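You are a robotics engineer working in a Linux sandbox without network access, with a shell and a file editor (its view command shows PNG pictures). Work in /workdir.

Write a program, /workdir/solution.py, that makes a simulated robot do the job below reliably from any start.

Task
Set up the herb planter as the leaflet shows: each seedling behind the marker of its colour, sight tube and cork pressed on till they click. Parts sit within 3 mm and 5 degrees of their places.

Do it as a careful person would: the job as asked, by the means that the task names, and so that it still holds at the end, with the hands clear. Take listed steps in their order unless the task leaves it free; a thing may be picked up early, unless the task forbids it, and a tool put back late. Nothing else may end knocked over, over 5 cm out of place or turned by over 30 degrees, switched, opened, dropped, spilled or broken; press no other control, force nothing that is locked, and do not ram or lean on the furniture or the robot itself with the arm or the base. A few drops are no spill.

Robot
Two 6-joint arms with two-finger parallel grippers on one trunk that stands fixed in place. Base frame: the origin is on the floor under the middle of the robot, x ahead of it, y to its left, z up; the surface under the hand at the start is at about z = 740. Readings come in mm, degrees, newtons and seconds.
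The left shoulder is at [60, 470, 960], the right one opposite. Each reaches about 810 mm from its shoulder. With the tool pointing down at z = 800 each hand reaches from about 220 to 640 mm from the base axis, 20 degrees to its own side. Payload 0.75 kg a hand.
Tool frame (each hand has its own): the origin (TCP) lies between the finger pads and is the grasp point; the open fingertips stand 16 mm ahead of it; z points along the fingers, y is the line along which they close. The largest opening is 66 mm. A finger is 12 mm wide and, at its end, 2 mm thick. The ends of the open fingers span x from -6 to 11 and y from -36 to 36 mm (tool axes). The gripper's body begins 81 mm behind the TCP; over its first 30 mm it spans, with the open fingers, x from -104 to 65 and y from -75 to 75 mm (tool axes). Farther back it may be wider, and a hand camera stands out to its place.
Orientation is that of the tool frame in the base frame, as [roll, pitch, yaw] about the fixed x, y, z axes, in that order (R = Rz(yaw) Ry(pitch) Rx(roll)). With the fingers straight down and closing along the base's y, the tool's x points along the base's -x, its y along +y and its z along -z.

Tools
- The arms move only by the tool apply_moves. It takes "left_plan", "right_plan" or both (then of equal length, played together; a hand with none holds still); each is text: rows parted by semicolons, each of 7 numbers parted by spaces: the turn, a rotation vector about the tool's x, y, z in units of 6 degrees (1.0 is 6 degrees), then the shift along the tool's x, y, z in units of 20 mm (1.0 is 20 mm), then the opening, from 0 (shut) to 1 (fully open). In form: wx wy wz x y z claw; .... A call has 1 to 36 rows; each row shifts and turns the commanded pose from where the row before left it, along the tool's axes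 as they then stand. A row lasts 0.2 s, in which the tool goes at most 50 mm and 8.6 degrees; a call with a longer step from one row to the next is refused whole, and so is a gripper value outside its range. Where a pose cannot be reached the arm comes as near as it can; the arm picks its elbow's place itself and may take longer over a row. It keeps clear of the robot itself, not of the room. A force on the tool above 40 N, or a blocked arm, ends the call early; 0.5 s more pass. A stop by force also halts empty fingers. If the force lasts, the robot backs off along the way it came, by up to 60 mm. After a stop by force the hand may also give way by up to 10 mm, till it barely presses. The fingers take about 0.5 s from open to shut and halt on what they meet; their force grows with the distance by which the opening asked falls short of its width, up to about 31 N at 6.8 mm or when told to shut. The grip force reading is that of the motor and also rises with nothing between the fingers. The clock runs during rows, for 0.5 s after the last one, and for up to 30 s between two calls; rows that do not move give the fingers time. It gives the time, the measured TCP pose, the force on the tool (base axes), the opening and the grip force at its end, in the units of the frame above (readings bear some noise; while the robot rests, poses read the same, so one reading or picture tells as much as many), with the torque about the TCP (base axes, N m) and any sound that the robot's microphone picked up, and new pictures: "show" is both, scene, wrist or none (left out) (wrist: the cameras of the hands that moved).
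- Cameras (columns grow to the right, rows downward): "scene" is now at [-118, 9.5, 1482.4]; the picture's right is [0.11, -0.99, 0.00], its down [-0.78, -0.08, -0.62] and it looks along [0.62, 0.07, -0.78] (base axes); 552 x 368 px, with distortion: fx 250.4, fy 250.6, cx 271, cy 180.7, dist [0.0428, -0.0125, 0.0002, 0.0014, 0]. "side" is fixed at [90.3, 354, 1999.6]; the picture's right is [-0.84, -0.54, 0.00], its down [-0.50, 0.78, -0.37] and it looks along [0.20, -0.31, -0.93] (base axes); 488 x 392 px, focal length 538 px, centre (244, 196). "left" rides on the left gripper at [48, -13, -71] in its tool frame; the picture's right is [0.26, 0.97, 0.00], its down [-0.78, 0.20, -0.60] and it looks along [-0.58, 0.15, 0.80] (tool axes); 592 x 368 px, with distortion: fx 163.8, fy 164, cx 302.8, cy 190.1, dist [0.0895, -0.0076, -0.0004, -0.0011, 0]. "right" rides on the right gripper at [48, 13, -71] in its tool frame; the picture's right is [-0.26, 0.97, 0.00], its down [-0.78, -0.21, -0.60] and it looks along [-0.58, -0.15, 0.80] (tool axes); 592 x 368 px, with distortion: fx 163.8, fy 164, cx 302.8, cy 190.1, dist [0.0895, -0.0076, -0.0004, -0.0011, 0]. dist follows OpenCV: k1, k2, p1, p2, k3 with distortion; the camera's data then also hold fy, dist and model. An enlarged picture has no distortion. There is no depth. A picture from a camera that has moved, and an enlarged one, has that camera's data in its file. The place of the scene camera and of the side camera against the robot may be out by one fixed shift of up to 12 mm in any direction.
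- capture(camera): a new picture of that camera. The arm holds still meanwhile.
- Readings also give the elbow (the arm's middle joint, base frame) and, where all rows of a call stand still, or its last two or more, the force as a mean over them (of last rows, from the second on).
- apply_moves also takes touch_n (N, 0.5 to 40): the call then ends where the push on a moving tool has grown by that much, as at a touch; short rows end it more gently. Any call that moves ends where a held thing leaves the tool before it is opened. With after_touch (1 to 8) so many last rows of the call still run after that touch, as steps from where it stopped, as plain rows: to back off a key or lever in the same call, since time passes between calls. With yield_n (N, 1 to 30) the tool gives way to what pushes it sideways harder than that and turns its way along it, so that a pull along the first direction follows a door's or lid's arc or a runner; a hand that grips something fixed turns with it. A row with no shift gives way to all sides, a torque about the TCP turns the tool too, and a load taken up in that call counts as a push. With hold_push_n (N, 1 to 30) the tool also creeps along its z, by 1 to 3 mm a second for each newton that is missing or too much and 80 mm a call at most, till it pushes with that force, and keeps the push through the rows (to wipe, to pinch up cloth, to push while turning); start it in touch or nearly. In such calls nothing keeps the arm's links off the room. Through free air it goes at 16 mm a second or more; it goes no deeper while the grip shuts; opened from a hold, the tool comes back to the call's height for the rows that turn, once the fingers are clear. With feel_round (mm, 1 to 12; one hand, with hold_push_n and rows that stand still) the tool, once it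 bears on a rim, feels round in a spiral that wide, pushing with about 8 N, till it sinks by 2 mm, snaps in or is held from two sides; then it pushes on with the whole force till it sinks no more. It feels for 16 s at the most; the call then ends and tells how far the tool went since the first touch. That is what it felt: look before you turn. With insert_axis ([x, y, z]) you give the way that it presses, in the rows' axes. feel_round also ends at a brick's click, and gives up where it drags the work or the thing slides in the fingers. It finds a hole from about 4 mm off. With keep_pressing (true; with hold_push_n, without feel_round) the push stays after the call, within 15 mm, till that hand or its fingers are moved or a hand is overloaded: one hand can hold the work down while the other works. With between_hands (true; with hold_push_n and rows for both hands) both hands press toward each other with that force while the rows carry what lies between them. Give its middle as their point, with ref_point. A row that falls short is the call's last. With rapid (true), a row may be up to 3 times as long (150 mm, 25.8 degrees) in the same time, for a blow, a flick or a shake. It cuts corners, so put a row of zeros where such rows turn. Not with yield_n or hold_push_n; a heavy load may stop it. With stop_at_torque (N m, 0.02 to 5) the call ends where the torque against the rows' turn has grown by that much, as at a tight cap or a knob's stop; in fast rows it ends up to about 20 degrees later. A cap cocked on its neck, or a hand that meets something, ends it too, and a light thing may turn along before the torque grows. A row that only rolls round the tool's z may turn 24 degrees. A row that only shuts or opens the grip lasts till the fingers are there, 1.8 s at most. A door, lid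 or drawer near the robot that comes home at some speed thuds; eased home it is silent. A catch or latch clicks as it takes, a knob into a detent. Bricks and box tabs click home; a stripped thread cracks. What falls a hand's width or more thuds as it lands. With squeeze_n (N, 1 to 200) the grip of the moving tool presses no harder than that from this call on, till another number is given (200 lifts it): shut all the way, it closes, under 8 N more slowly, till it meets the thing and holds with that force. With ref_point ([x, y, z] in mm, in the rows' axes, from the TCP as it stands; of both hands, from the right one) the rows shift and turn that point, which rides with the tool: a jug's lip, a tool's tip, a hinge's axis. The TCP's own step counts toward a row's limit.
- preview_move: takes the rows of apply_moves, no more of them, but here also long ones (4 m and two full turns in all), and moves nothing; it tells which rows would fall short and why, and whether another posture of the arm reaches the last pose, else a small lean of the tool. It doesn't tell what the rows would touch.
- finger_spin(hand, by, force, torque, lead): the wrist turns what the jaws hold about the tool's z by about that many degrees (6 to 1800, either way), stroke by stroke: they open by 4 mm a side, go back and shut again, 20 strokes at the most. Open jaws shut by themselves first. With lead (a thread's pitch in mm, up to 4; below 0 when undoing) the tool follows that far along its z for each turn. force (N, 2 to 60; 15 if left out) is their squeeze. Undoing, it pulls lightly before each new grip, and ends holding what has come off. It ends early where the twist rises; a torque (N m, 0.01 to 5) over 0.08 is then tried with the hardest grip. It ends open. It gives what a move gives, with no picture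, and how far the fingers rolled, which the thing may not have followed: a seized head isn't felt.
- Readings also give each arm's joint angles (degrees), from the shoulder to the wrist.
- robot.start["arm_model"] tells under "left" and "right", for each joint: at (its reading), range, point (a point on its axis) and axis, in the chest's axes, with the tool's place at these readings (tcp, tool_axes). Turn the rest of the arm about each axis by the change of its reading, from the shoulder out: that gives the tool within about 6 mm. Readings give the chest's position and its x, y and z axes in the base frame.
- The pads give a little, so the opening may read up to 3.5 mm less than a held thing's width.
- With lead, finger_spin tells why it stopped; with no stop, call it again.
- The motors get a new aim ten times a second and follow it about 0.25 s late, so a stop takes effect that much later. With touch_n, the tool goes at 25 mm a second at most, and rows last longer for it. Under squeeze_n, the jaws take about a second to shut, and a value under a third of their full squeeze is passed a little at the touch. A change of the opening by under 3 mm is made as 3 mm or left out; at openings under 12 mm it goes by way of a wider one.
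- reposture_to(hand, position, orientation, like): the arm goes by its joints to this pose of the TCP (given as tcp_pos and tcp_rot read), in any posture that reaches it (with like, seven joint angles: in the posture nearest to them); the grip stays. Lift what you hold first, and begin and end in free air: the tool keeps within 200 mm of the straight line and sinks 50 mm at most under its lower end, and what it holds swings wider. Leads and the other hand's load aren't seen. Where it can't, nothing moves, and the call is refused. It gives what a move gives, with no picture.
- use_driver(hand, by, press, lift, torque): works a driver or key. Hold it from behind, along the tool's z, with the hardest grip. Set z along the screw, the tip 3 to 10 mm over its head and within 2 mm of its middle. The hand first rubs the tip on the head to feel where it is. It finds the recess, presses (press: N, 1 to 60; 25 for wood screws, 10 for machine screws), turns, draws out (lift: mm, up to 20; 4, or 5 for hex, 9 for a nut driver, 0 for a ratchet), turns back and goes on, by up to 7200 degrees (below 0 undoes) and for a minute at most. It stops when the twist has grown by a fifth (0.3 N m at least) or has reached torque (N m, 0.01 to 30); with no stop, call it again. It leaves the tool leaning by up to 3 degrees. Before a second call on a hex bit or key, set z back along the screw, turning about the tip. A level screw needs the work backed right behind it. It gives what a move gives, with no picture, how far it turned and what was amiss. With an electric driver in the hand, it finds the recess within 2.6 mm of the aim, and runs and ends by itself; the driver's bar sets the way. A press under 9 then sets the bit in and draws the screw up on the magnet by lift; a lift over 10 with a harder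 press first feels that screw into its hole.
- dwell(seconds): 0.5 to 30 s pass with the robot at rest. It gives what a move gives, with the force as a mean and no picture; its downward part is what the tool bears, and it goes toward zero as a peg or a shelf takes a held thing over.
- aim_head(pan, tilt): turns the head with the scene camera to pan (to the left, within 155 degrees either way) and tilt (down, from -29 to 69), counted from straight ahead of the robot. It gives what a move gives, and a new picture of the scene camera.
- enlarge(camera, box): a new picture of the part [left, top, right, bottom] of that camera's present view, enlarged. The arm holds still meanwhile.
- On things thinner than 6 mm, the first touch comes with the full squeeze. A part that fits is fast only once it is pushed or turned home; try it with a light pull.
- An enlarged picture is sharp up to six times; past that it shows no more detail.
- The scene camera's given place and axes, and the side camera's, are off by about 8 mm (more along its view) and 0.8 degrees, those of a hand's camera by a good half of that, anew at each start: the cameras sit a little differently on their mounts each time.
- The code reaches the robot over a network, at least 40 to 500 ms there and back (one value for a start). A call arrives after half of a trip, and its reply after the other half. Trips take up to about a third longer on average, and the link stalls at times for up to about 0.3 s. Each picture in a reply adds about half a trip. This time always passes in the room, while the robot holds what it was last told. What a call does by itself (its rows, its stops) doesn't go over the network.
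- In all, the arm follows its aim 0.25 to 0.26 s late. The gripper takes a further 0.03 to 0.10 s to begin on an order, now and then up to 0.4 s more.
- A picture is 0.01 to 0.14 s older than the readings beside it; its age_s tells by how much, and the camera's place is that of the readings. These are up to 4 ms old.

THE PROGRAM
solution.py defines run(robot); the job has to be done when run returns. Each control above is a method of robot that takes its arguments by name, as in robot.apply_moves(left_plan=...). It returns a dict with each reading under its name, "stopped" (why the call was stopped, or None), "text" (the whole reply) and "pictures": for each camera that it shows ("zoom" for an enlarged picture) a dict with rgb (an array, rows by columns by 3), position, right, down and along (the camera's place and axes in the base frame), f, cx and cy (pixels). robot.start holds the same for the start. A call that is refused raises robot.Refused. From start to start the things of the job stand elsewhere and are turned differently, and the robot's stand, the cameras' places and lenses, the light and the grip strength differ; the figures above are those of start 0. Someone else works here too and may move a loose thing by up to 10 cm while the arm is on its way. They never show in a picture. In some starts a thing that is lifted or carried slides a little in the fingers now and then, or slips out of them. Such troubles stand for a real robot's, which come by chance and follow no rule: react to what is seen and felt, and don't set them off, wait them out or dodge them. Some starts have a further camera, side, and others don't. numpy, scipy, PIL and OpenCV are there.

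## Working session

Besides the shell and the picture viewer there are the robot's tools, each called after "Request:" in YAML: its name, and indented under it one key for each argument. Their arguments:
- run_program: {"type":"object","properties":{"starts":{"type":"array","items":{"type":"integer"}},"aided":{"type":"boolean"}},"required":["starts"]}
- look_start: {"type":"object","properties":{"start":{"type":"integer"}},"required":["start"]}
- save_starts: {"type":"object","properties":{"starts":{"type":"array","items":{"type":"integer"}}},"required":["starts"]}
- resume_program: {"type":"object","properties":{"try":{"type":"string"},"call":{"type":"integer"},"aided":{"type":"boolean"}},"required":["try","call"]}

Start 0 reads:
t: 0.0
left_tcp_pos: [329.4, 125.6, 1012.6]
left_tcp_rot: [179.4, -0.6, 179.8]
left_contact_force: [0.3, -0.2, 0.3]
left_torque: [0.0, -0.02, 0.0]
left_finger_gap: 65.9
left_grip_force: 0.0
left_joint angles: [51.9, 16.2, 0.0, 77.5, 0.1, 87.3, 51.7]
left_elbow: [147.0, 358.9, 1232.0]
right_tcp_pos: [322.5, -143.0, 1026.4]
right_tcp_rot: [-179.2, -0.5, -179.8]
right_contact_force: [0.2, -0.4, -0.2]
right_torque: [0.0, -0.03, 0.03]
right_finger_gap: 65.9
right_grip_force: 0.1
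right_joint angles: [51.3, 12.5, 0.0, 80.1, 0.0, 88.3, 51.1]
right_elbow: [137.0, -374.0, 1239.9]
chest position: [-0.1, -0.1, 959.9]
chest axes: [[1.0, 0.0, 0.0], [0.0, 1.0, 0.0], [0.0, 0.0, 1.0]]
head pan, tilt: [6.1, 51.6]
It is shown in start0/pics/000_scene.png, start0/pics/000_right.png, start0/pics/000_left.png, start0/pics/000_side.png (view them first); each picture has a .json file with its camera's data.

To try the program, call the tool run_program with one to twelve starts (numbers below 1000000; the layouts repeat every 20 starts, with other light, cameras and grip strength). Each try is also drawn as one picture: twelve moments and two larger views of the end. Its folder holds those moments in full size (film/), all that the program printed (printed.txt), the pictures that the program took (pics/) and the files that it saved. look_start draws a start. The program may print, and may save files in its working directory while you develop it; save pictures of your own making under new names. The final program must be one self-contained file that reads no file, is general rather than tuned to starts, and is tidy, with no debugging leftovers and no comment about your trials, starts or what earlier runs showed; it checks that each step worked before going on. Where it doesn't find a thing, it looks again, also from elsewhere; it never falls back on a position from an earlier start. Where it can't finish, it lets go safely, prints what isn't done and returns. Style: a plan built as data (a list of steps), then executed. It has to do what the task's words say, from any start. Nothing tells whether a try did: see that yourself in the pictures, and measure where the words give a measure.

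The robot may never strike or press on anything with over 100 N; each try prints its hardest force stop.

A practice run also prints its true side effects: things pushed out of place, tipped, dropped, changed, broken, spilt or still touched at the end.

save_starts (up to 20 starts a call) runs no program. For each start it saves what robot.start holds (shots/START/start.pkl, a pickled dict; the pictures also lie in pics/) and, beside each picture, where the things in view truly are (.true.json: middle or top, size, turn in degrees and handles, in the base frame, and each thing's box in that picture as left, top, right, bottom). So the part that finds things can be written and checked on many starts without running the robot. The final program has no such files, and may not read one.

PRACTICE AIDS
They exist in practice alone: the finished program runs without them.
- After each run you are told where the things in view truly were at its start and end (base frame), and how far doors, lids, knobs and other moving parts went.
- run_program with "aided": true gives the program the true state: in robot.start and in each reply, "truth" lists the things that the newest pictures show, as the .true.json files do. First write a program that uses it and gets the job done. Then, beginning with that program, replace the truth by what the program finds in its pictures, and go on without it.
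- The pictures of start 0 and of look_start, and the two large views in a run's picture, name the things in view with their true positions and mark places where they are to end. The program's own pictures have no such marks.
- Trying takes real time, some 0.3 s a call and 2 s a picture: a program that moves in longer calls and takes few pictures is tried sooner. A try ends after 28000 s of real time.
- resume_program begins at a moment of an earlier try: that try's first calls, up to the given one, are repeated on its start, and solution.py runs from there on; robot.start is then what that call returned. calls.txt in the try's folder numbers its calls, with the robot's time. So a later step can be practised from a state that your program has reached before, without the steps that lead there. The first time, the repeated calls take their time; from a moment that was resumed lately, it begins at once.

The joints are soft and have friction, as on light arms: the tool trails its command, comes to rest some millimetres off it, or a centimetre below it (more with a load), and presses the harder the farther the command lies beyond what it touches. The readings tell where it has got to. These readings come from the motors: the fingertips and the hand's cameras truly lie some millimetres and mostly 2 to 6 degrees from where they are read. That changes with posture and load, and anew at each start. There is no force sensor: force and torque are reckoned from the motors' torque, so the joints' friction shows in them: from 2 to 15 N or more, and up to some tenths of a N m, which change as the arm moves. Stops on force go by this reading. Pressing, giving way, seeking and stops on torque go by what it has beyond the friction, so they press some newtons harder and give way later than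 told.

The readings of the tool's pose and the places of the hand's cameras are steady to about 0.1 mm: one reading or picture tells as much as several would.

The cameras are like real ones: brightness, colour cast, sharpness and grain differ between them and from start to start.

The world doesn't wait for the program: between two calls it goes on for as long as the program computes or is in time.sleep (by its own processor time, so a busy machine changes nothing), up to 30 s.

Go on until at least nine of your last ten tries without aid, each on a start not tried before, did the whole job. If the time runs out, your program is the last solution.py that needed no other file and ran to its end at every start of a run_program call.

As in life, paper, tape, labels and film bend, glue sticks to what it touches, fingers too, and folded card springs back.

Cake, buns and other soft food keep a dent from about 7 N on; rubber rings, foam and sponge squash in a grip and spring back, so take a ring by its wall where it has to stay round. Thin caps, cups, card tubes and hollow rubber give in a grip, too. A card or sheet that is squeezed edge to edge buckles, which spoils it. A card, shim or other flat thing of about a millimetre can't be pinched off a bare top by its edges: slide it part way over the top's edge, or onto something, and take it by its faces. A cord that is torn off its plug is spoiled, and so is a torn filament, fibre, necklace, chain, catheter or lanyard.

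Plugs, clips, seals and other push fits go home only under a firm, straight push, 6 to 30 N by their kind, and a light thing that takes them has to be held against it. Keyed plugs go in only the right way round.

```bash
cd /workdir; ls -laR . | head -60; for f in start0/pics/*.json; do echo $f; cat $f; echo; done; nproc; free -g; python3 -c "import cv2, scipy, numpy; print(cv2.__version__, scipy.__version__, numpy.__version__)"; pip list 2>/dev/null
```

```text
.:
total 16
drwxr-xr-x  4 agent agent 4096 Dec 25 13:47 .
drwxr-xr-x 22 root  root  4096 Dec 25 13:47 ..
drwxr-xr-x  2 agent agent 4096 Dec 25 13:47 pics
drwxr-xr-x  3 agent agent 4096 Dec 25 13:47 start0

./pics:
total 8
drwxr-xr-x 2 agent agent 4096 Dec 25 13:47 .
drwxr-xr-x 4 agent agent 4096 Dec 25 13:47 ..

./start0:
total 12
drwxr-xr-x 3 agent agent 4096 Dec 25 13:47 .
drwxr-xr-x 4 agent agent 4096 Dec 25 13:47 ..
drwxr-xr-x 2 agent agent 4096 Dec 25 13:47 pics

./start0/pics:
total 1272
drwxr-xr-x 2 agent agent   4096 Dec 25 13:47 .
drwxr-xr-x 3 agent agent   4096 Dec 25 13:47 ..
-rw-r--r-- 1 agent agent    274 Jan  1  1970 000_left.json
-rw-r--r-- 1 agent agent 334353 Jan  1  1970 000_left.png
-rw-r--r-- 1 agent agent    279 Jan  1  1970 000_right.json
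-rw-r--r-- 1 agent agent 305457 Jan  1  1970 000_right.png
-rw-r--r-- 1 agent agent    273 Jan  1  1970 000_scene.json
-rw-r--r-- 1 agent agent 301897 Jan  1  1970 000_scene.png
-rw-r--r-- 1 agent agent    195 Jan  1  1970 000_side.json
-rw-r--r-- 1 agent agent 328902 Jan  1  1970 000_side.png
start0/pics/000_left.json
{"position": [282.7, 112.5, 1084.0], "right": [-0.2522, 0.9676, 0.0113], "down": [0.782, 0.1969, 0.5912], "along": [0.5699, 0.158, -0.8064], "f": 163.8, "cx": 302.8, "cy": 190.1, "fy": 164.0, "dist": [0.0895, -0.0076, -0.0004, -0.0011, 0], "model": "radial", "age_s": 0.016}
start0/pics/000_right.json
{"position": [274.8, -128.9, 1096.7], "right": [0.2535, 0.9672, -0.0169], "down": [0.7811, -0.1944, 0.5934], "along": [0.5706, -0.1636, -0.8047], "f": 163.8, "cx": 302.8, "cy": 190.1, "fy": 164.0, "dist": [0.0895, -0.0076, -0.0004, -0.0011, 0], "model": "radial", "age_s": 0.037}
start0/pics/000_scene.json
{"position": [-118.0, 9.5, 1482.4], "right": [0.1061, -0.9944, 0.0], "down": [-0.7793, -0.0831, -0.6211], "along": [0.6176, 0.0659, -0.7837], "f": 250.4, "cx": 271.0, "cy": 180.7, "fy": 250.6, "dist": [0.0428, -0.0125, 0.0002, 0.0014, 0], "model": "radial", "age_s": 0.033}
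start0/pics/000_side.json
{"position": [90.3, 354.0, 1999.6], "right": [-0.8391, -0.544, 0.0], "down": [-0.5049, 0.7789, -0.3721], "along": [0.2024, -0.3122, -0.9282], "f": 538.5, "cx": 244.0, "cy": 196.0, "age_s": 0.047}
2
               total        used        free      shared  buff/cache   available
Mem:               3           0           3           0           0           3
Swap:              0           0           0
4.12.0 1.16.1 2.3.5
```

View /workdir/start0/pics/000_scene.png

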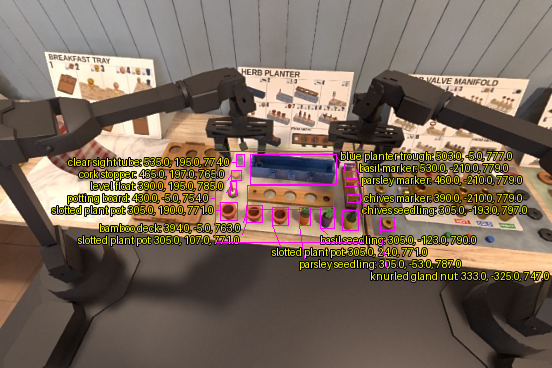

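View /workdir/start0/pics/000_right.png

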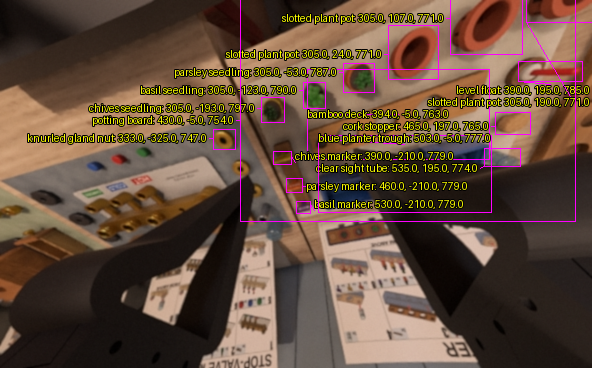

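View /workdir/start0/pics/000_left.png

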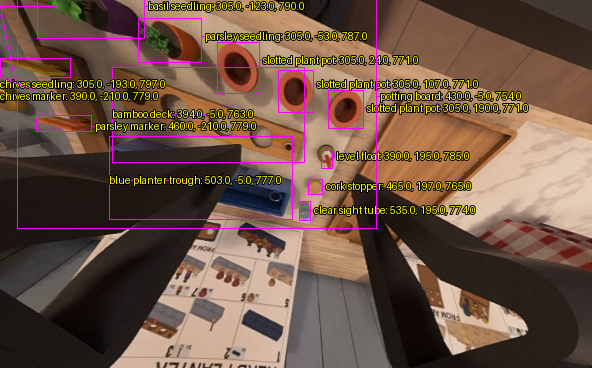

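View /workdir/start0/pics/000_side.png

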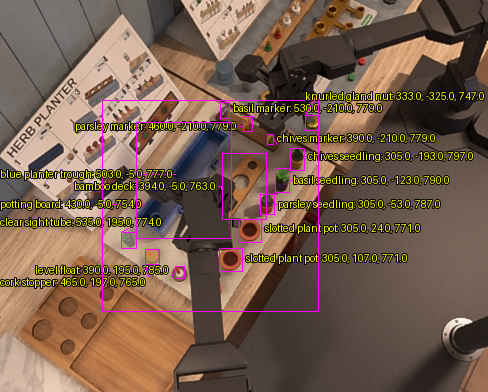

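```bash
cd /workdir; cat > solution.py <<'EOF'
import pickle
def run(robot):
    s = robot.start
    print({k: v for k, v in s.items() if k != 'pictures'})
    r = robot.enlarge(camera='scene', box=[232, 62, 362, 152])
    print(r['text'])
    print({k: v for k, v in r['pictures']['zoom'].items() if k != 'rgb'}, r['pictures']['zoom']['rgb'].shape)
    r = robot.enlarge(camera='scene', box=[205, 135, 385, 255])
    r = robot.enlarge(camera='scene', box=[235, 65, 300, 110])
    r = robot.enlarge(camera='scene', box=[295, 65, 360, 110])
    r = robot.enlarge(camera='scene', box=[280, 105, 350, 152])
    r = robot.enlarge(camera='side', box=[0, 30, 190, 200])
    r = robot.enlarge(camera='left', box=[100, 210, 320, 368])
EOF
```

```text
(no output)
```

Request:
run_program:
  starts: [0]
  aided: true

```text
start 0: the program ran to its end; ended at 1 s after 7 calls; force stops 0; side effects: none; picture: runs/001_start0/film.png
truly, at the start (base frame, mm): level float middle [390.0, 195.0, 785.0], turned -90.0 degrees; bamboo deck middle [394.0, -5.0, 763.0], turned -90.0 degrees; slotted plant pot middle [305.0, 190.0, 771.0], turned -90.0 degrees; basil seedling middle [305.0, -123.0, 790.0], turned -90.0 degrees; basil marker middle [530.0, -210.0, 779.0], turned -90.0 degrees; slotted plant pot middle [305.0, 107.0, 771.0], turned -90.0 degrees; chives seedling middle [305.0, -193.0, 797.0], turned -90.0 degrees; chives marker middle [390.0, -210.0, 779.0], turned -90.0 degrees; slotted plant pot middle [305.0, 24.0, 771.0], turned -90.0 degrees; parsley seedling middle [305.0, -53.0, 787.0], turned -90.0 degrees; parsley marker middle [460.0, -210.0, 779.0], turned -90.0 degrees; clear sight tube middle [535.0, 195.0, 774.0], turned -90.0 degrees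; cork stopper middle [465.0, 197.0, 765.0], turned -90.0 degrees; potting board middle [430.0, -5.0, 754.0], turned -90.0 degrees; blue planter trough middle [503.0, -5.0, 777.0], turned -90.0 degrees; knurled gland nut middle [333.0, -325.0, 747.0], turned -90.0 degrees
truly, at the end (base frame, mm): level float middle [390.0, 195.0, 785.0], turned -90.0 degrees; bamboo deck middle [394.0, -5.0, 763.0], turned -90.0 degrees; slotted plant pot middle [305.0, 190.0, 771.0], turned -90.0 degrees; basil seedling middle [305.0, -123.0, 790.0], turned -90.0 degrees; basil marker middle [530.0, -210.0, 779.0], turned -90.0 degrees; slotted plant pot middle [305.0, 107.0, 771.0], turned -90.0 degrees; chives seedling middle [305.0, -193.0, 797.0], turned -90.0 degrees; chives marker middle [390.0, -210.0, 779.0], turned -90.0 degrees; slotted plant pot middle [305.0, 24.0, 771.0], turned -90.0 degrees; parsley seedling middle [305.0, -53.0, 787.0], turned -90.0 degrees; parsley marker middle [460.0, -210.0, 779.0], turned -90.0 degrees; clear sight tube middle [535.0, 195.0, 774.0], turned -90.0 degrees; cork stopper middle [465.0, 197.0, 765.0], turned -90.0 degrees; potting board middle [430.0, -5.0, 754.0], turned -90.0 degrees; blue planter trough middle [503.0, -5.0, 777.0], turned -90.0 degrees; knurled gland nut middle [333.0, -325.0, 747.0], turned -90.0 degrees
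'foot_top_z': [752.0, 806.0]}, {'name': 'clear sight tube', 'centre': [535.0, 195.0, 774.0], 'size': [26.0, 26.0, 45.0], 'yaw': -90.0, 'tilt': 0, 'foot_top_z': [752.0, 797.0]}, {'name': 'cork stopper', 'centre': [465.0, 197.0, 765.0], 'size': [32.0, 32.0, 26.0], 'yaw': -90.0, 'tilt': 0, 'foot_top_z': [752.0, 778.0]}, {'name': 'potting board', 'centre': [430.0, -5.0, 754.0], 'size': [470.0, 340.0, 28.0], 'yaw': -90.0, 'tilt': 0, 'foot_top_z': [740.0, 768.0]}, {'name': 'blue planter trough', 'centre': [503.0, -5.0, 777.0], 'size': [304.0, 88.0, 51.0], 'yaw': -90.0, 'tilt': 0, 'foot_top_z': [752.0, 803.0]}, {'name': 'knurled gland nut', 'centre': [333.0, -325.0, 747.0], 'size': [38.0, 38.0, 15.0], 'yaw': -90.0, 'tilt': 0, 'foot_top_z': [740.0, 755.0]}], 'arm_model': {'left': {'at': [51.93, 16.19, 0.0, 77.46, 0.11, 87.26, 51.67], 'range': [[-175.0, 175.0], [-104.0, 70.0], [0.0, 0.0], [2.0, 178.0], [-175.0, 175.0], [-105.0, 126.0], [-175.0, 175.0]], 'point': [[60.0, 470.0, -48.0], [60.0, 470.0, 0.0], [60.0, 470.0, 0.0], [146.8, 359.1, 271.5], [269.9, 202.0, 258.8], [331.4, 123.4, 252.4], [330.3, 124.6, 147.7]], 'axis': [[0.0, 0.0, -1.0], [0.7873, 0.6166, 0.0], [0.0, 0.0, 0.0], [0.7873, 0.6166, 0.0], [-0.6154, 0.7857, 0.0637], [0.7872, 0.6167, -0.002], [0.0114, -0.0112, 0.9999]], 'slides': [False, False, False, False, False, False, False], 'tcp': [329.3, 125.7, 52.7], 'tool_axes': [[-0.9999, 0.0036, 0.0106], [0.0037, 0.9999, 0.0112], [-0.0106, 0.0112, -0.9999]]}, 'right': {'at': [51.28, 12.49, 0.0, 80.15, -0.02, 88.34, 51.06], 'range': [[-175.0, 175.0], [-104.0, 70.0], [0.0, 0.0], [2.0, 178.0], [-175.0, 175.0], [-105.0, 126.0], [-175.0, 175.0]], 'point': [[60.0, -470.0, -48.1], [60.0, -470.0, 0.0], [60.0, -470.0, 0.0], [136.9, -374.0, 280.0], [261.9, -218.1, 270.8], [324.4, -140.2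, 266.2], [323.3, -141.6, 161.5]], 'axis': [[0.0, 0.0, 1.0], [-0.7803, 0.6255, 0.0], [0.0, 0.0, 0.0], [-0.7803, 0.6255, 0.0], [0.6248, 0.7794, -0.046], [-0.7803, 0.6255, -0.0004], [-0.0103, -0.0135, -0.9999]], 'slides': [False, False, False, False, False, False, False], 'tcp': [322.4, -142.9, 66.5], 'tool_axes': [[-1.0, -0.0031, 0.0096], [-0.0032, 0.9999, -0.0135], [-0.0095, -0.0135, -0.9999]]}}}
4.18 times; it has an f, cx and cy of its own
{'position': array([-118. ,    9.5, 1482.4]), 'right': array([ 0.1061, -0.9944,  0.    ]), 'down': array([-0.7793, -0.0831, -0.6211]), 'along': array([ 0.6176,  0.0659, -0.7837]), 'f': 1047.0, 'cx': 168.6, 'cy': 491.2, 'age_s': 0.034} (372, 552, 3)
```

Request:
save_starts:
  starts: [0,1,2,3,4,5,6,7,8,9,10,11,12,13,14,15,16,17,18,19]

```text
shots/0: start.pkl, pics/000_scene.true.json, pics/000_right.true.json, pics/000_left.true.json, pics/000_side.true.json
shots/1: start.pkl, pics/000_scene.true.json, pics/000_right.true.json, pics/000_left.true.json, pics/000_side.true.json
shots/2: start.pkl, pics/000_scene.true.json, pics/000_right.true.json, pics/000_left.true.json, pics/000_side.true.json
shots/3: start.pkl, pics/000_scene.true.json, pics/000_right.true.json, pics/000_left.true.json, pics/000_side.true.json
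shots/4: start.pkl, pics/000_scene.true.json, pics/000_right.true.json, pics/000_left.true.json, pics/000_side.true.json
shots/5: start.pkl, pics/000_scene.true.json, pics/000_right.true.json, pics/000_left.true.json, pics/000_side.true.json
shots/6: start.pkl, pics/000_scene.true.json, pics/000_right.true.json, pics/000_left.true.json, pics/000_side.true.json
shots/7: start.pkl, pics/000_scene.true.json, pics/000_right.true.json, pics/000_left.true.json, pics/000_side.true.json
shots/8: start.pkl, pics/000_scene.true.json, pics/000_right.true.json, pics/000_left.true.json, pics/000_side.true.json
shots/9: start.pkl, pics/000_scene.true.json, pics/000_right.true.json, pics/000_left.true.json, pics/000_side.true.json
shots/10: start.pkl, pics/000_scene.true.json, pics/000_right.true.json, pics/000_left.true.json, pics/000_side.true.json
shots/11: start.pkl, pics/000_scene.true.json, pics/000_right.true.json, pics/000_left.true.json, pics/000_side.true.json
shots/12: start.pkl, pics/000_scene.true.json, pics/000_right.true.json, pics/000_left.true.json, pics/000_side.true.json
shots/13: start.pkl, pics/000_scene.true.json, pics/000_right.true.json, pics/000_left.true.json, pics/000_side.true.json
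shots/14: start.pkl, pics/000_scene.true.json, pics/000_right.true.json, pics/000_left.true.json, pics/000_side.true.json
shots/15: start.pkl, pics/000_scene.true.json, pics/000_right.true.json, pics/000_left.true.json, pics/000_side.true.json
shots/16: start.pkl, pics/000_scene.true.json, pics/000_right.true.json, pics/000_left.true.json, pics/000_side.true.json
shots/17: start.pkl, pics/000_scene.true.json, pics/000_right.true.json, pics/000_left.true.json, pics/000_side.true.json
shots/18: start.pkl, pics/000_scene.true.json, pics/000_right.true.json, pics/000_left.true.json, pics/000_side.true.json
shots/19: start.pkl, pics/000_scene.true.json, pics/000_right.true.json, pics/000_left.true.json, pics/000_side.true.json
```

```bash
cd /workdir; ls -R runs | head -60; cat runs/001_start0/calls.txt; head -c 6000 runs/001_start0/printed.txt; echo; cat shots/0/pics/000_scene.true.json; ls shots/*/pics | grep side.png | wc -l
```

```text
runs:
001_start0

runs/001_start0:
calls.txt
film
film.png
pics
printed.txt
solution.py

runs/001_start0/film:
00_0s.png
01_0s.png
02_0s.png
03_0s.png
04_0s.png
05_0s.png
06_1s.png
07_1s.png
08_1s.png
09_1s.png
10_1s.png
11_1s.png

runs/001_start0/pics:
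000_left.json
000_left.png
000_right.json
000_right.png
000_scene.json
000_scene.png
000_side.json
000_side.png
001_zoom.json
001_zoom.png
002_zoom.json
002_zoom.png
003_zoom.json
003_zoom.png
004_zoom.json
004_zoom.png
005_zoom.json
005_zoom.png
006_zoom.json
006_zoom.png
007_zoom.json
007_zoom.png
1 0.1 s enlarge
2 0.3 s enlarge
3 0.5 s enlarge
4 0.7 s enlarge
5 0.8 s enlarge
6 1.0 s enlarge
7 1.2 s enlarge
{'stopped': None, 'text': 't: 0.0\nleft_tcp_pos: [329.4, 125.6, 1012.6]\nleft_tcp_rot: [179.4, -0.6, 179.8]\nleft_contact_force: [0.3, -0.2, 0.3]\nleft_torque: [0.0, -0.02, 0.0]\nleft_finger_gap: 65.9\nleft_grip_force: 0.0\nleft_joint angles: [51.9, 16.2, 0.0, 77.5, 0.1, 87.3, 51.7]\nleft_elbow: [147.0, 358.9, 1232.0]\nright_tcp_pos: [322.5, -143.0, 1026.4]\nright_tcp_rot: [-179.2, -0.5, -179.8]\nright_contact_force: [0.2, -0.4, -0.2]\nright_torque: [0.0, -0.03, 0.03]\nright_finger_gap: 65.9\nright_grip_force: 0.1\nright_joint angles: [51.3, 12.5, 0.0, 80.1, 0.0, 88.3, 51.1]\nright_elbow: [137.0, -374.0, 1239.9]\nchest position: [-0.1, -0.1, 959.9]\nchest axes: [[1.0, 0.0, 0.0], [0.0, 1.0, 0.0], [0.0, 0.0, 1.0]]\nhead pan, tilt: [6.1, 51.6]', 't': 0.0, 'left_tcp_pos': [329.4, 125.6, 1012.6], 'left_tcp_rot': [179.4, -0.6, 179.8], 'left_contact_force': [0.3, -0.2, 0.3], 'left_torque': [0.0, -0.02, 0.0], 'left_finger_gap': 65.9, 'left_grip_force': 0.0, 'left_joint angles': [51.9, 16.2, 0.0, 77.5, 0.1, 87.3, 51.7], 'left_elbow': [147.0, 358.9, 1232.0], 'right_tcp_pos': [322.5, -143.0, 1026.4], 'right_tcp_rot': [-179.2, -0.5, -179.8], 'right_contact_force': [0.2, -0.4, -0.2], 'right_torque': [0.0, -0.03, 0.03], 'right_finger_gap': 65.9, 'right_grip_force': 0.1, 'right_joint angles': [51.3, 12.5, 0.0, 80.1, 0.0, 88.3, 51.1], 'right_elbow': [137.0, -374.0, 1239.9], 'chest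 position': [-0.1, -0.1, 959.9], 'chest axes': [[1.0, 0.0, 0.0], [0.0, 1.0, 0.0], [0.0, 0.0, 1.0]], 'head pan, tilt': [6.1, 51.6], 'truth': [{'name': 'level float', 'centre': [390.0, 195.0, 785.0], 'size': [20.0, 20.0, 66.0], 'yaw': -90.0, 'tilt': 0, 'foot_top_z': [752.0, 818.0]}, {'name': 'bamboo deck', 'centre': [394.0, -5.0, 763.0], 'size': [290.0, 60.0, 23.0], 'yaw': -90.0, 'tilt': 0, 'foot_top_z': [752.0, 775.0]}, {'name': 'slotted plant pot', 'centre': [305.0, 190.0, 771.0], 'size': [52.0, 52.0, 38.0], 'yaw': -90.0, 'tilt': 0, 'foot_top_z': [752.0, 790.0]}, {'name': 'basil seedling', 'centre': [305.0, -123.0, 790.0], 'size': [33.0, 33.0, 77.0], 'yaw': -90.0, 'tilt': 0, 'foot_top_z': [752.0, 829.0]}, {'name': 'basil marker', 'centre': [530.0, -210.0, 779.0], 'size': [36.0, 4.0, 54.0], 'yaw': -90.0, 'tilt': 0, 'foot_top_z': [752.0, 806.0]}, {'name': 'slotted plant pot', 'centre': [305.0, 107.0, 771.0], 'size': [52.0, 52.0, 38.0], 'yaw': -90.0, 'tilt': 0, 'foot_top_z': [752.0, 790.0]}, {'name': 'chives seedling', 'centre': [305.0, -193.0, 797.0], 'size': [33.0, 33.0, 90.0], 'yaw': -90.0, 'tilt': 0, 'foot_top_z': [752.0, 842.0]}, {'name': 'chives marker', 'centre': [390.0, -210.0, 779.0], 'size': [36.0, 4.0, 54.0], 'yaw': -90.0, 'tilt': 0, 'foot_top_z': [752.0, 806.0]}, {'name': 'slotted plant pot', 'centre': [305.0, 24.0, 771.0], 'size': [52.0, 52.0, 38.0], 'yaw': -90.0, 'tilt': 0, 'foot_top_z': [752.0, 790.0]}, {'name': 'parsley seedling', 'centre': [305.0, -53.0, 787.0], 'size': [33.0, 33.0, 70.0], 'yaw': -90.0, 'tilt': 0, 'foot_top_z': [752.0, 822.0]}, {'name': 'parsley marker', 'centre': [460.0, -210.0, 779.0], 'size': [36.0, 4.0, 54.0], 'yaw': -90.0, 'tilt': 0, 'foot_top_z': [752.0, 806.0]}, {'name': 'clear sight tube', 'centre': [535.0, 195.0, 774.0], 'size': [26.0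, 26.0, 45.0], 'yaw': -90.0, 'tilt': 0, 'foot_top_z': [752.0, 797.0]}, {'name': 'cork stopper', 'centre': [465.0, 197.0, 765.0], 'size': [32.0, 32.0, 26.0], 'yaw': -90.0, 'tilt': 0, 'foot_top_z': [752.0, 778.0]}, {'name': 'potting board', 'centre': [430.0, -5.0, 754.0], 'size': [470.0, 340.0, 28.0], 'yaw': -90.0, 'tilt': 0, 'foot_top_z': [740.0, 768.0]}, {'name': 'blue planter trough', 'centre': [503.0, -5.0, 777.0], 'size': [304.0, 88.0, 51.0], 'yaw': -90.0, 'tilt': 0, 'foot_top_z': [752.0, 803.0]}, {'name': 'knurled gland nut', 'centre': [333.0, -325.0, 747.0], 'size': [38.0, 38.0, 15.0], 'yaw': -90.0, 'tilt': 0, 'foot_top_z': [740.0, 755.0]}], 'arm_model': {'left': {'at': [51.93, 16.19, 0.0, 77.46, 0.11, 87.26, 51.67], 'range': [[-175.0, 175.0], [-104.0, 70.0], [0.0, 0.0], [2.0, 178.0], [-175.0, 175.0], [-105.0, 126.0], [-175.0, 175.0]], 'point': [[60.0, 470.0, -48.0], [60.0, 470.0, 0.0], [60.0, 470.0, 0.0], [146.8, 359.1, 271.5], [269.9, 202.0, 258.8], [331.4, 123.4, 252.4], [330.3, 124.6, 147.7]], 'axis': [[0.0, 0.0, -1.0], [0.7873, 0.6166, 0.0], [0.0, 0.0, 0.0], [0.7873, 0.6166, 0.0], [-0.6154, 0.7857, 0.0637], [0.7872, 0.6167, -0.002], [0.0114, -0.0112, 0.9999]], 'slides': [False, False, False, False, False, False, False], 'tcp': [329.3, 125.7, 52.7], 'tool_axes': [[-0.9999, 0.0036, 0.0106], [0.0037, 0.9999, 0.0112], [-0.0106, 0.0112, -0.9999]]}, 'right': {'at': [51.28, 12.49, 0.0, 80.15, -0.02, 88.34, 51.06], 'range': [[-175.0, 175.0], [-104.0, 70.0], [0.0, 0.0], [2.0, 178.0], [-175.0, 175.0], [-105.0, 126.0], [-175.0, 175.0]], 'point': [[60.0, -470.0, -48.1], [60.0, -470.0, 0.0], [60.0, -470.0, 0.0], [136.9, -374.0, 280.0], [261.9, -218.1, 270.8], [324.4, -140.2, 266.2], [323.3, -141.6, 161.5]], 'axis': [[0.0, 0.0, 1.0], [-0.7803, 0.6255, 0.0], [0.0, 0.0, 0.0],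 [-0.7803, 0.6255, 0.0], [0.6248, 0.7794, -0.046], [-0.7803, 0.6255, -0.0004], [-0.0103, -0.0135, -0.9999]], 'slides': [False, False, False, False, False, False, False], 'tcp': [322.4, -142.9, 66.5], 'tool_axes': [[-1.0, -0.0031, 0.0096], [-0.0032, 0.9999, -0.0135], [-0.0095, -0.0135, -0.9999]]}}}
4.18 times; it has an f, cx and cy of its own
{'position': array([-118. ,    9.5, 1482.4]), 'right': array([ 0.1061, -0.9944,  0.    ]), 'down': array([-0.7793, -0.0831, -0.6211]), 'along': array([ 0.6176,  0.0659, -0.7837]), 'f': 1047.0, 'cx': 168.6, 'cy': 491.2, 'age_s': 0.034} (372, 552, 3)

{"time_s": 0.0, "things": [{"name": "level float", "centre": [390.0, 195.0, 785.0], "size": [20.0, 20.0, 66.0], "yaw": -90.0, "tilt": 0, "foot_top_z": [752.0, 818.0], "box": [230, 181, 236, 195]}, {"name": "bamboo deck", "centre": [394.0, -5.0, 763.0], "size": [290.0, 60.0, 23.0], "yaw": -90.0, "tilt": 0, "foot_top_z": [752.0, 775.0], "box": [247, 185, 333, 209]}, {"name": "slotted plant pot", "centre": [305.0, 190.0, 771.0], "size": [52.0, 52.0, 38.0], "yaw": -90.0, "tilt": 0, "foot_top_z": [752.0, 790.0], "box": [220, 202, 237, 220]}, {"name": "basil seedling", "centre": [305.0, -123.0, 790.0], "size": [33.0, 33.0, 77.0], "yaw": -90.0, "tilt": 0, "foot_top_z": [752.0, 829.0], "box": [320, 207, 334, 228]}, {"name": "basil marker", "centre": [530.0, -210.0, 779.0], "size": [36.0, 4.0, 54.0], "yaw": -90.0, "tilt": 0, "foot_top_z": [752.0, 806.0], "box": [344, 163, 355, 171]}, {"name": "slotted plant pot", "centre": [305.0, 107.0, 771.0], "size": [52.0, 52.0, 38.0], "yaw": -90.0, "tilt": 0, "foot_top_z": [752.0, 790.0], "box": [246, 205, 262, 222]}, {"name": "chives seedling", "centre": [305.0, -193.0, 797.0], "size": [33.0, 33.0, 90.0], "yaw": -90.0, "tilt": 0, "foot_top_z": [752.0, 842.0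], "box": [342, 210, 358, 230]}, {"name": "chives marker", "centre": [390.0, -210.0, 779.0], "size": [36.0, 4.0, 54.0], "yaw": -90.0, "tilt": 0, "foot_top_z": [752.0, 806.0], "box": [347, 194, 360, 202]}, {"name": "slotted plant pot", "centre": [305.0, 24.0, 771.0], "size": [52.0, 52.0, 38.0], "yaw": -90.0, "tilt": 0, "foot_top_z": [752.0, 790.0], "box": [272, 207, 288, 225]}, {"name": "parsley seedling", "centre": [305.0, -53.0, 787.0], "size": [33.0, 33.0, 70.0], "yaw": -90.0, "tilt": 0, "foot_top_z": [752.0, 822.0], "box": [299, 207, 310, 225]}, {"name": "parsley marker", "centre": [460.0, -210.0, 779.0], "size": [36.0, 4.0, 54.0], "yaw": -90.0, "tilt": 0, "foot_top_z": [752.0, 806.0], "box": [345, 178, 357, 186]}, {"name": "clear sight tube", "centre": [535.0, 195.0, 774.0], "size": [26.0, 26.0, 45.0], "yaw": -90.0, "tilt": 0, "foot_top_z": [752.0, 797.0], "box": [236, 154, 244, 166]}, {"name": "cork stopper", "centre": [465.0, 197.0, 765.0], "size": [32.0, 32.0, 26.0], "yaw": -90.0, "tilt": 0, "foot_top_z": [752.0, 778.0], "box": [231, 170, 241, 180]}, {"name": "potting board", "centre": [430.0, -5.0, 754.0], "size": [470.0, 340.0, 28.0], "yaw": -90.0, "tilt": 0, "foot_top_z": [740.0, 768.0], "box": [215, 151, 363, 242]}, {"name": "blue planter trough", "centre": [503.0, -5.0, 777.0], "size": [304.0, 88.0, 51.0], "yaw": -90.0, "tilt": 0, "foot_top_z": [752.0, 803.0], "box": [250, 154, 336, 184]}, {"name": "knurled gland nut", "centre": [333.0, -325.0, 747.0], "size": [38.0, 38.0, 15.0], "yaw": -90.0, "tilt": 0, "foot_top_z": [740.0, 755.0], "box": [380, 217, 394, 230]}]}20
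```

View /workdir/runs/001_start0/film.png

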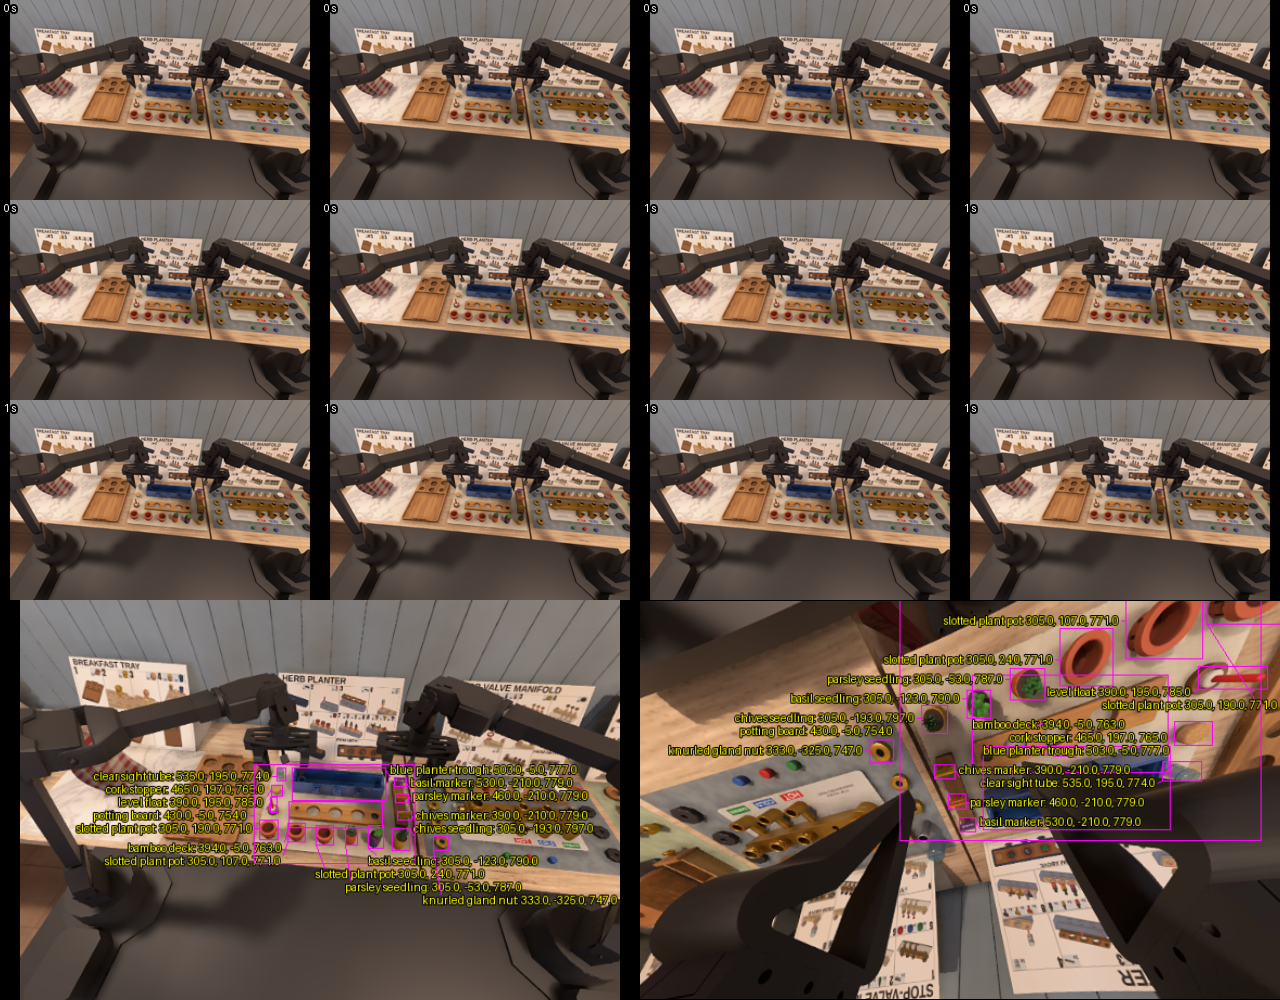

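```bash
cd /workdir; python3 -c "
from PIL import Image
import glob
for i in range(1,8):
    im=Image.open(f'runs/001_start0/pics/00{i}_zoom.png'); print(im.size)
def mont(fs,out,cols=2,s=1.0):
    ims=[Image.open(f).convert('RGB') for f in fs]
    ims=[im.resize((int(im.width*s),int(im.height*s)),Image.LANCZOS) for im in ims]
    w=max(i.width for i in ims);h=max(i.height for i in ims)
    M=Image.new('RGB',(w*cols,h*((len(ims)+cols-1)//cols)))
    for k,im in enumerate(ims): M.paste(im,(w*(k%cols),h*(k//cols)))
    M.save(out)
mont([f'runs/001_start0/pics/00{i}_zoom.png' for i in (1,2,6,7)],'/tmp/a.png',2,1.4)
mont([f'runs/001_start0/pics/00{i}_zoom.png' for i in (3,4,5)],'/tmp/b.png',2,1.4)
"
```

```text
(552, 372)
(552, 372)
(552, 372)
(552, 372)
(552, 372)
(488, 392)
(592, 373)
```

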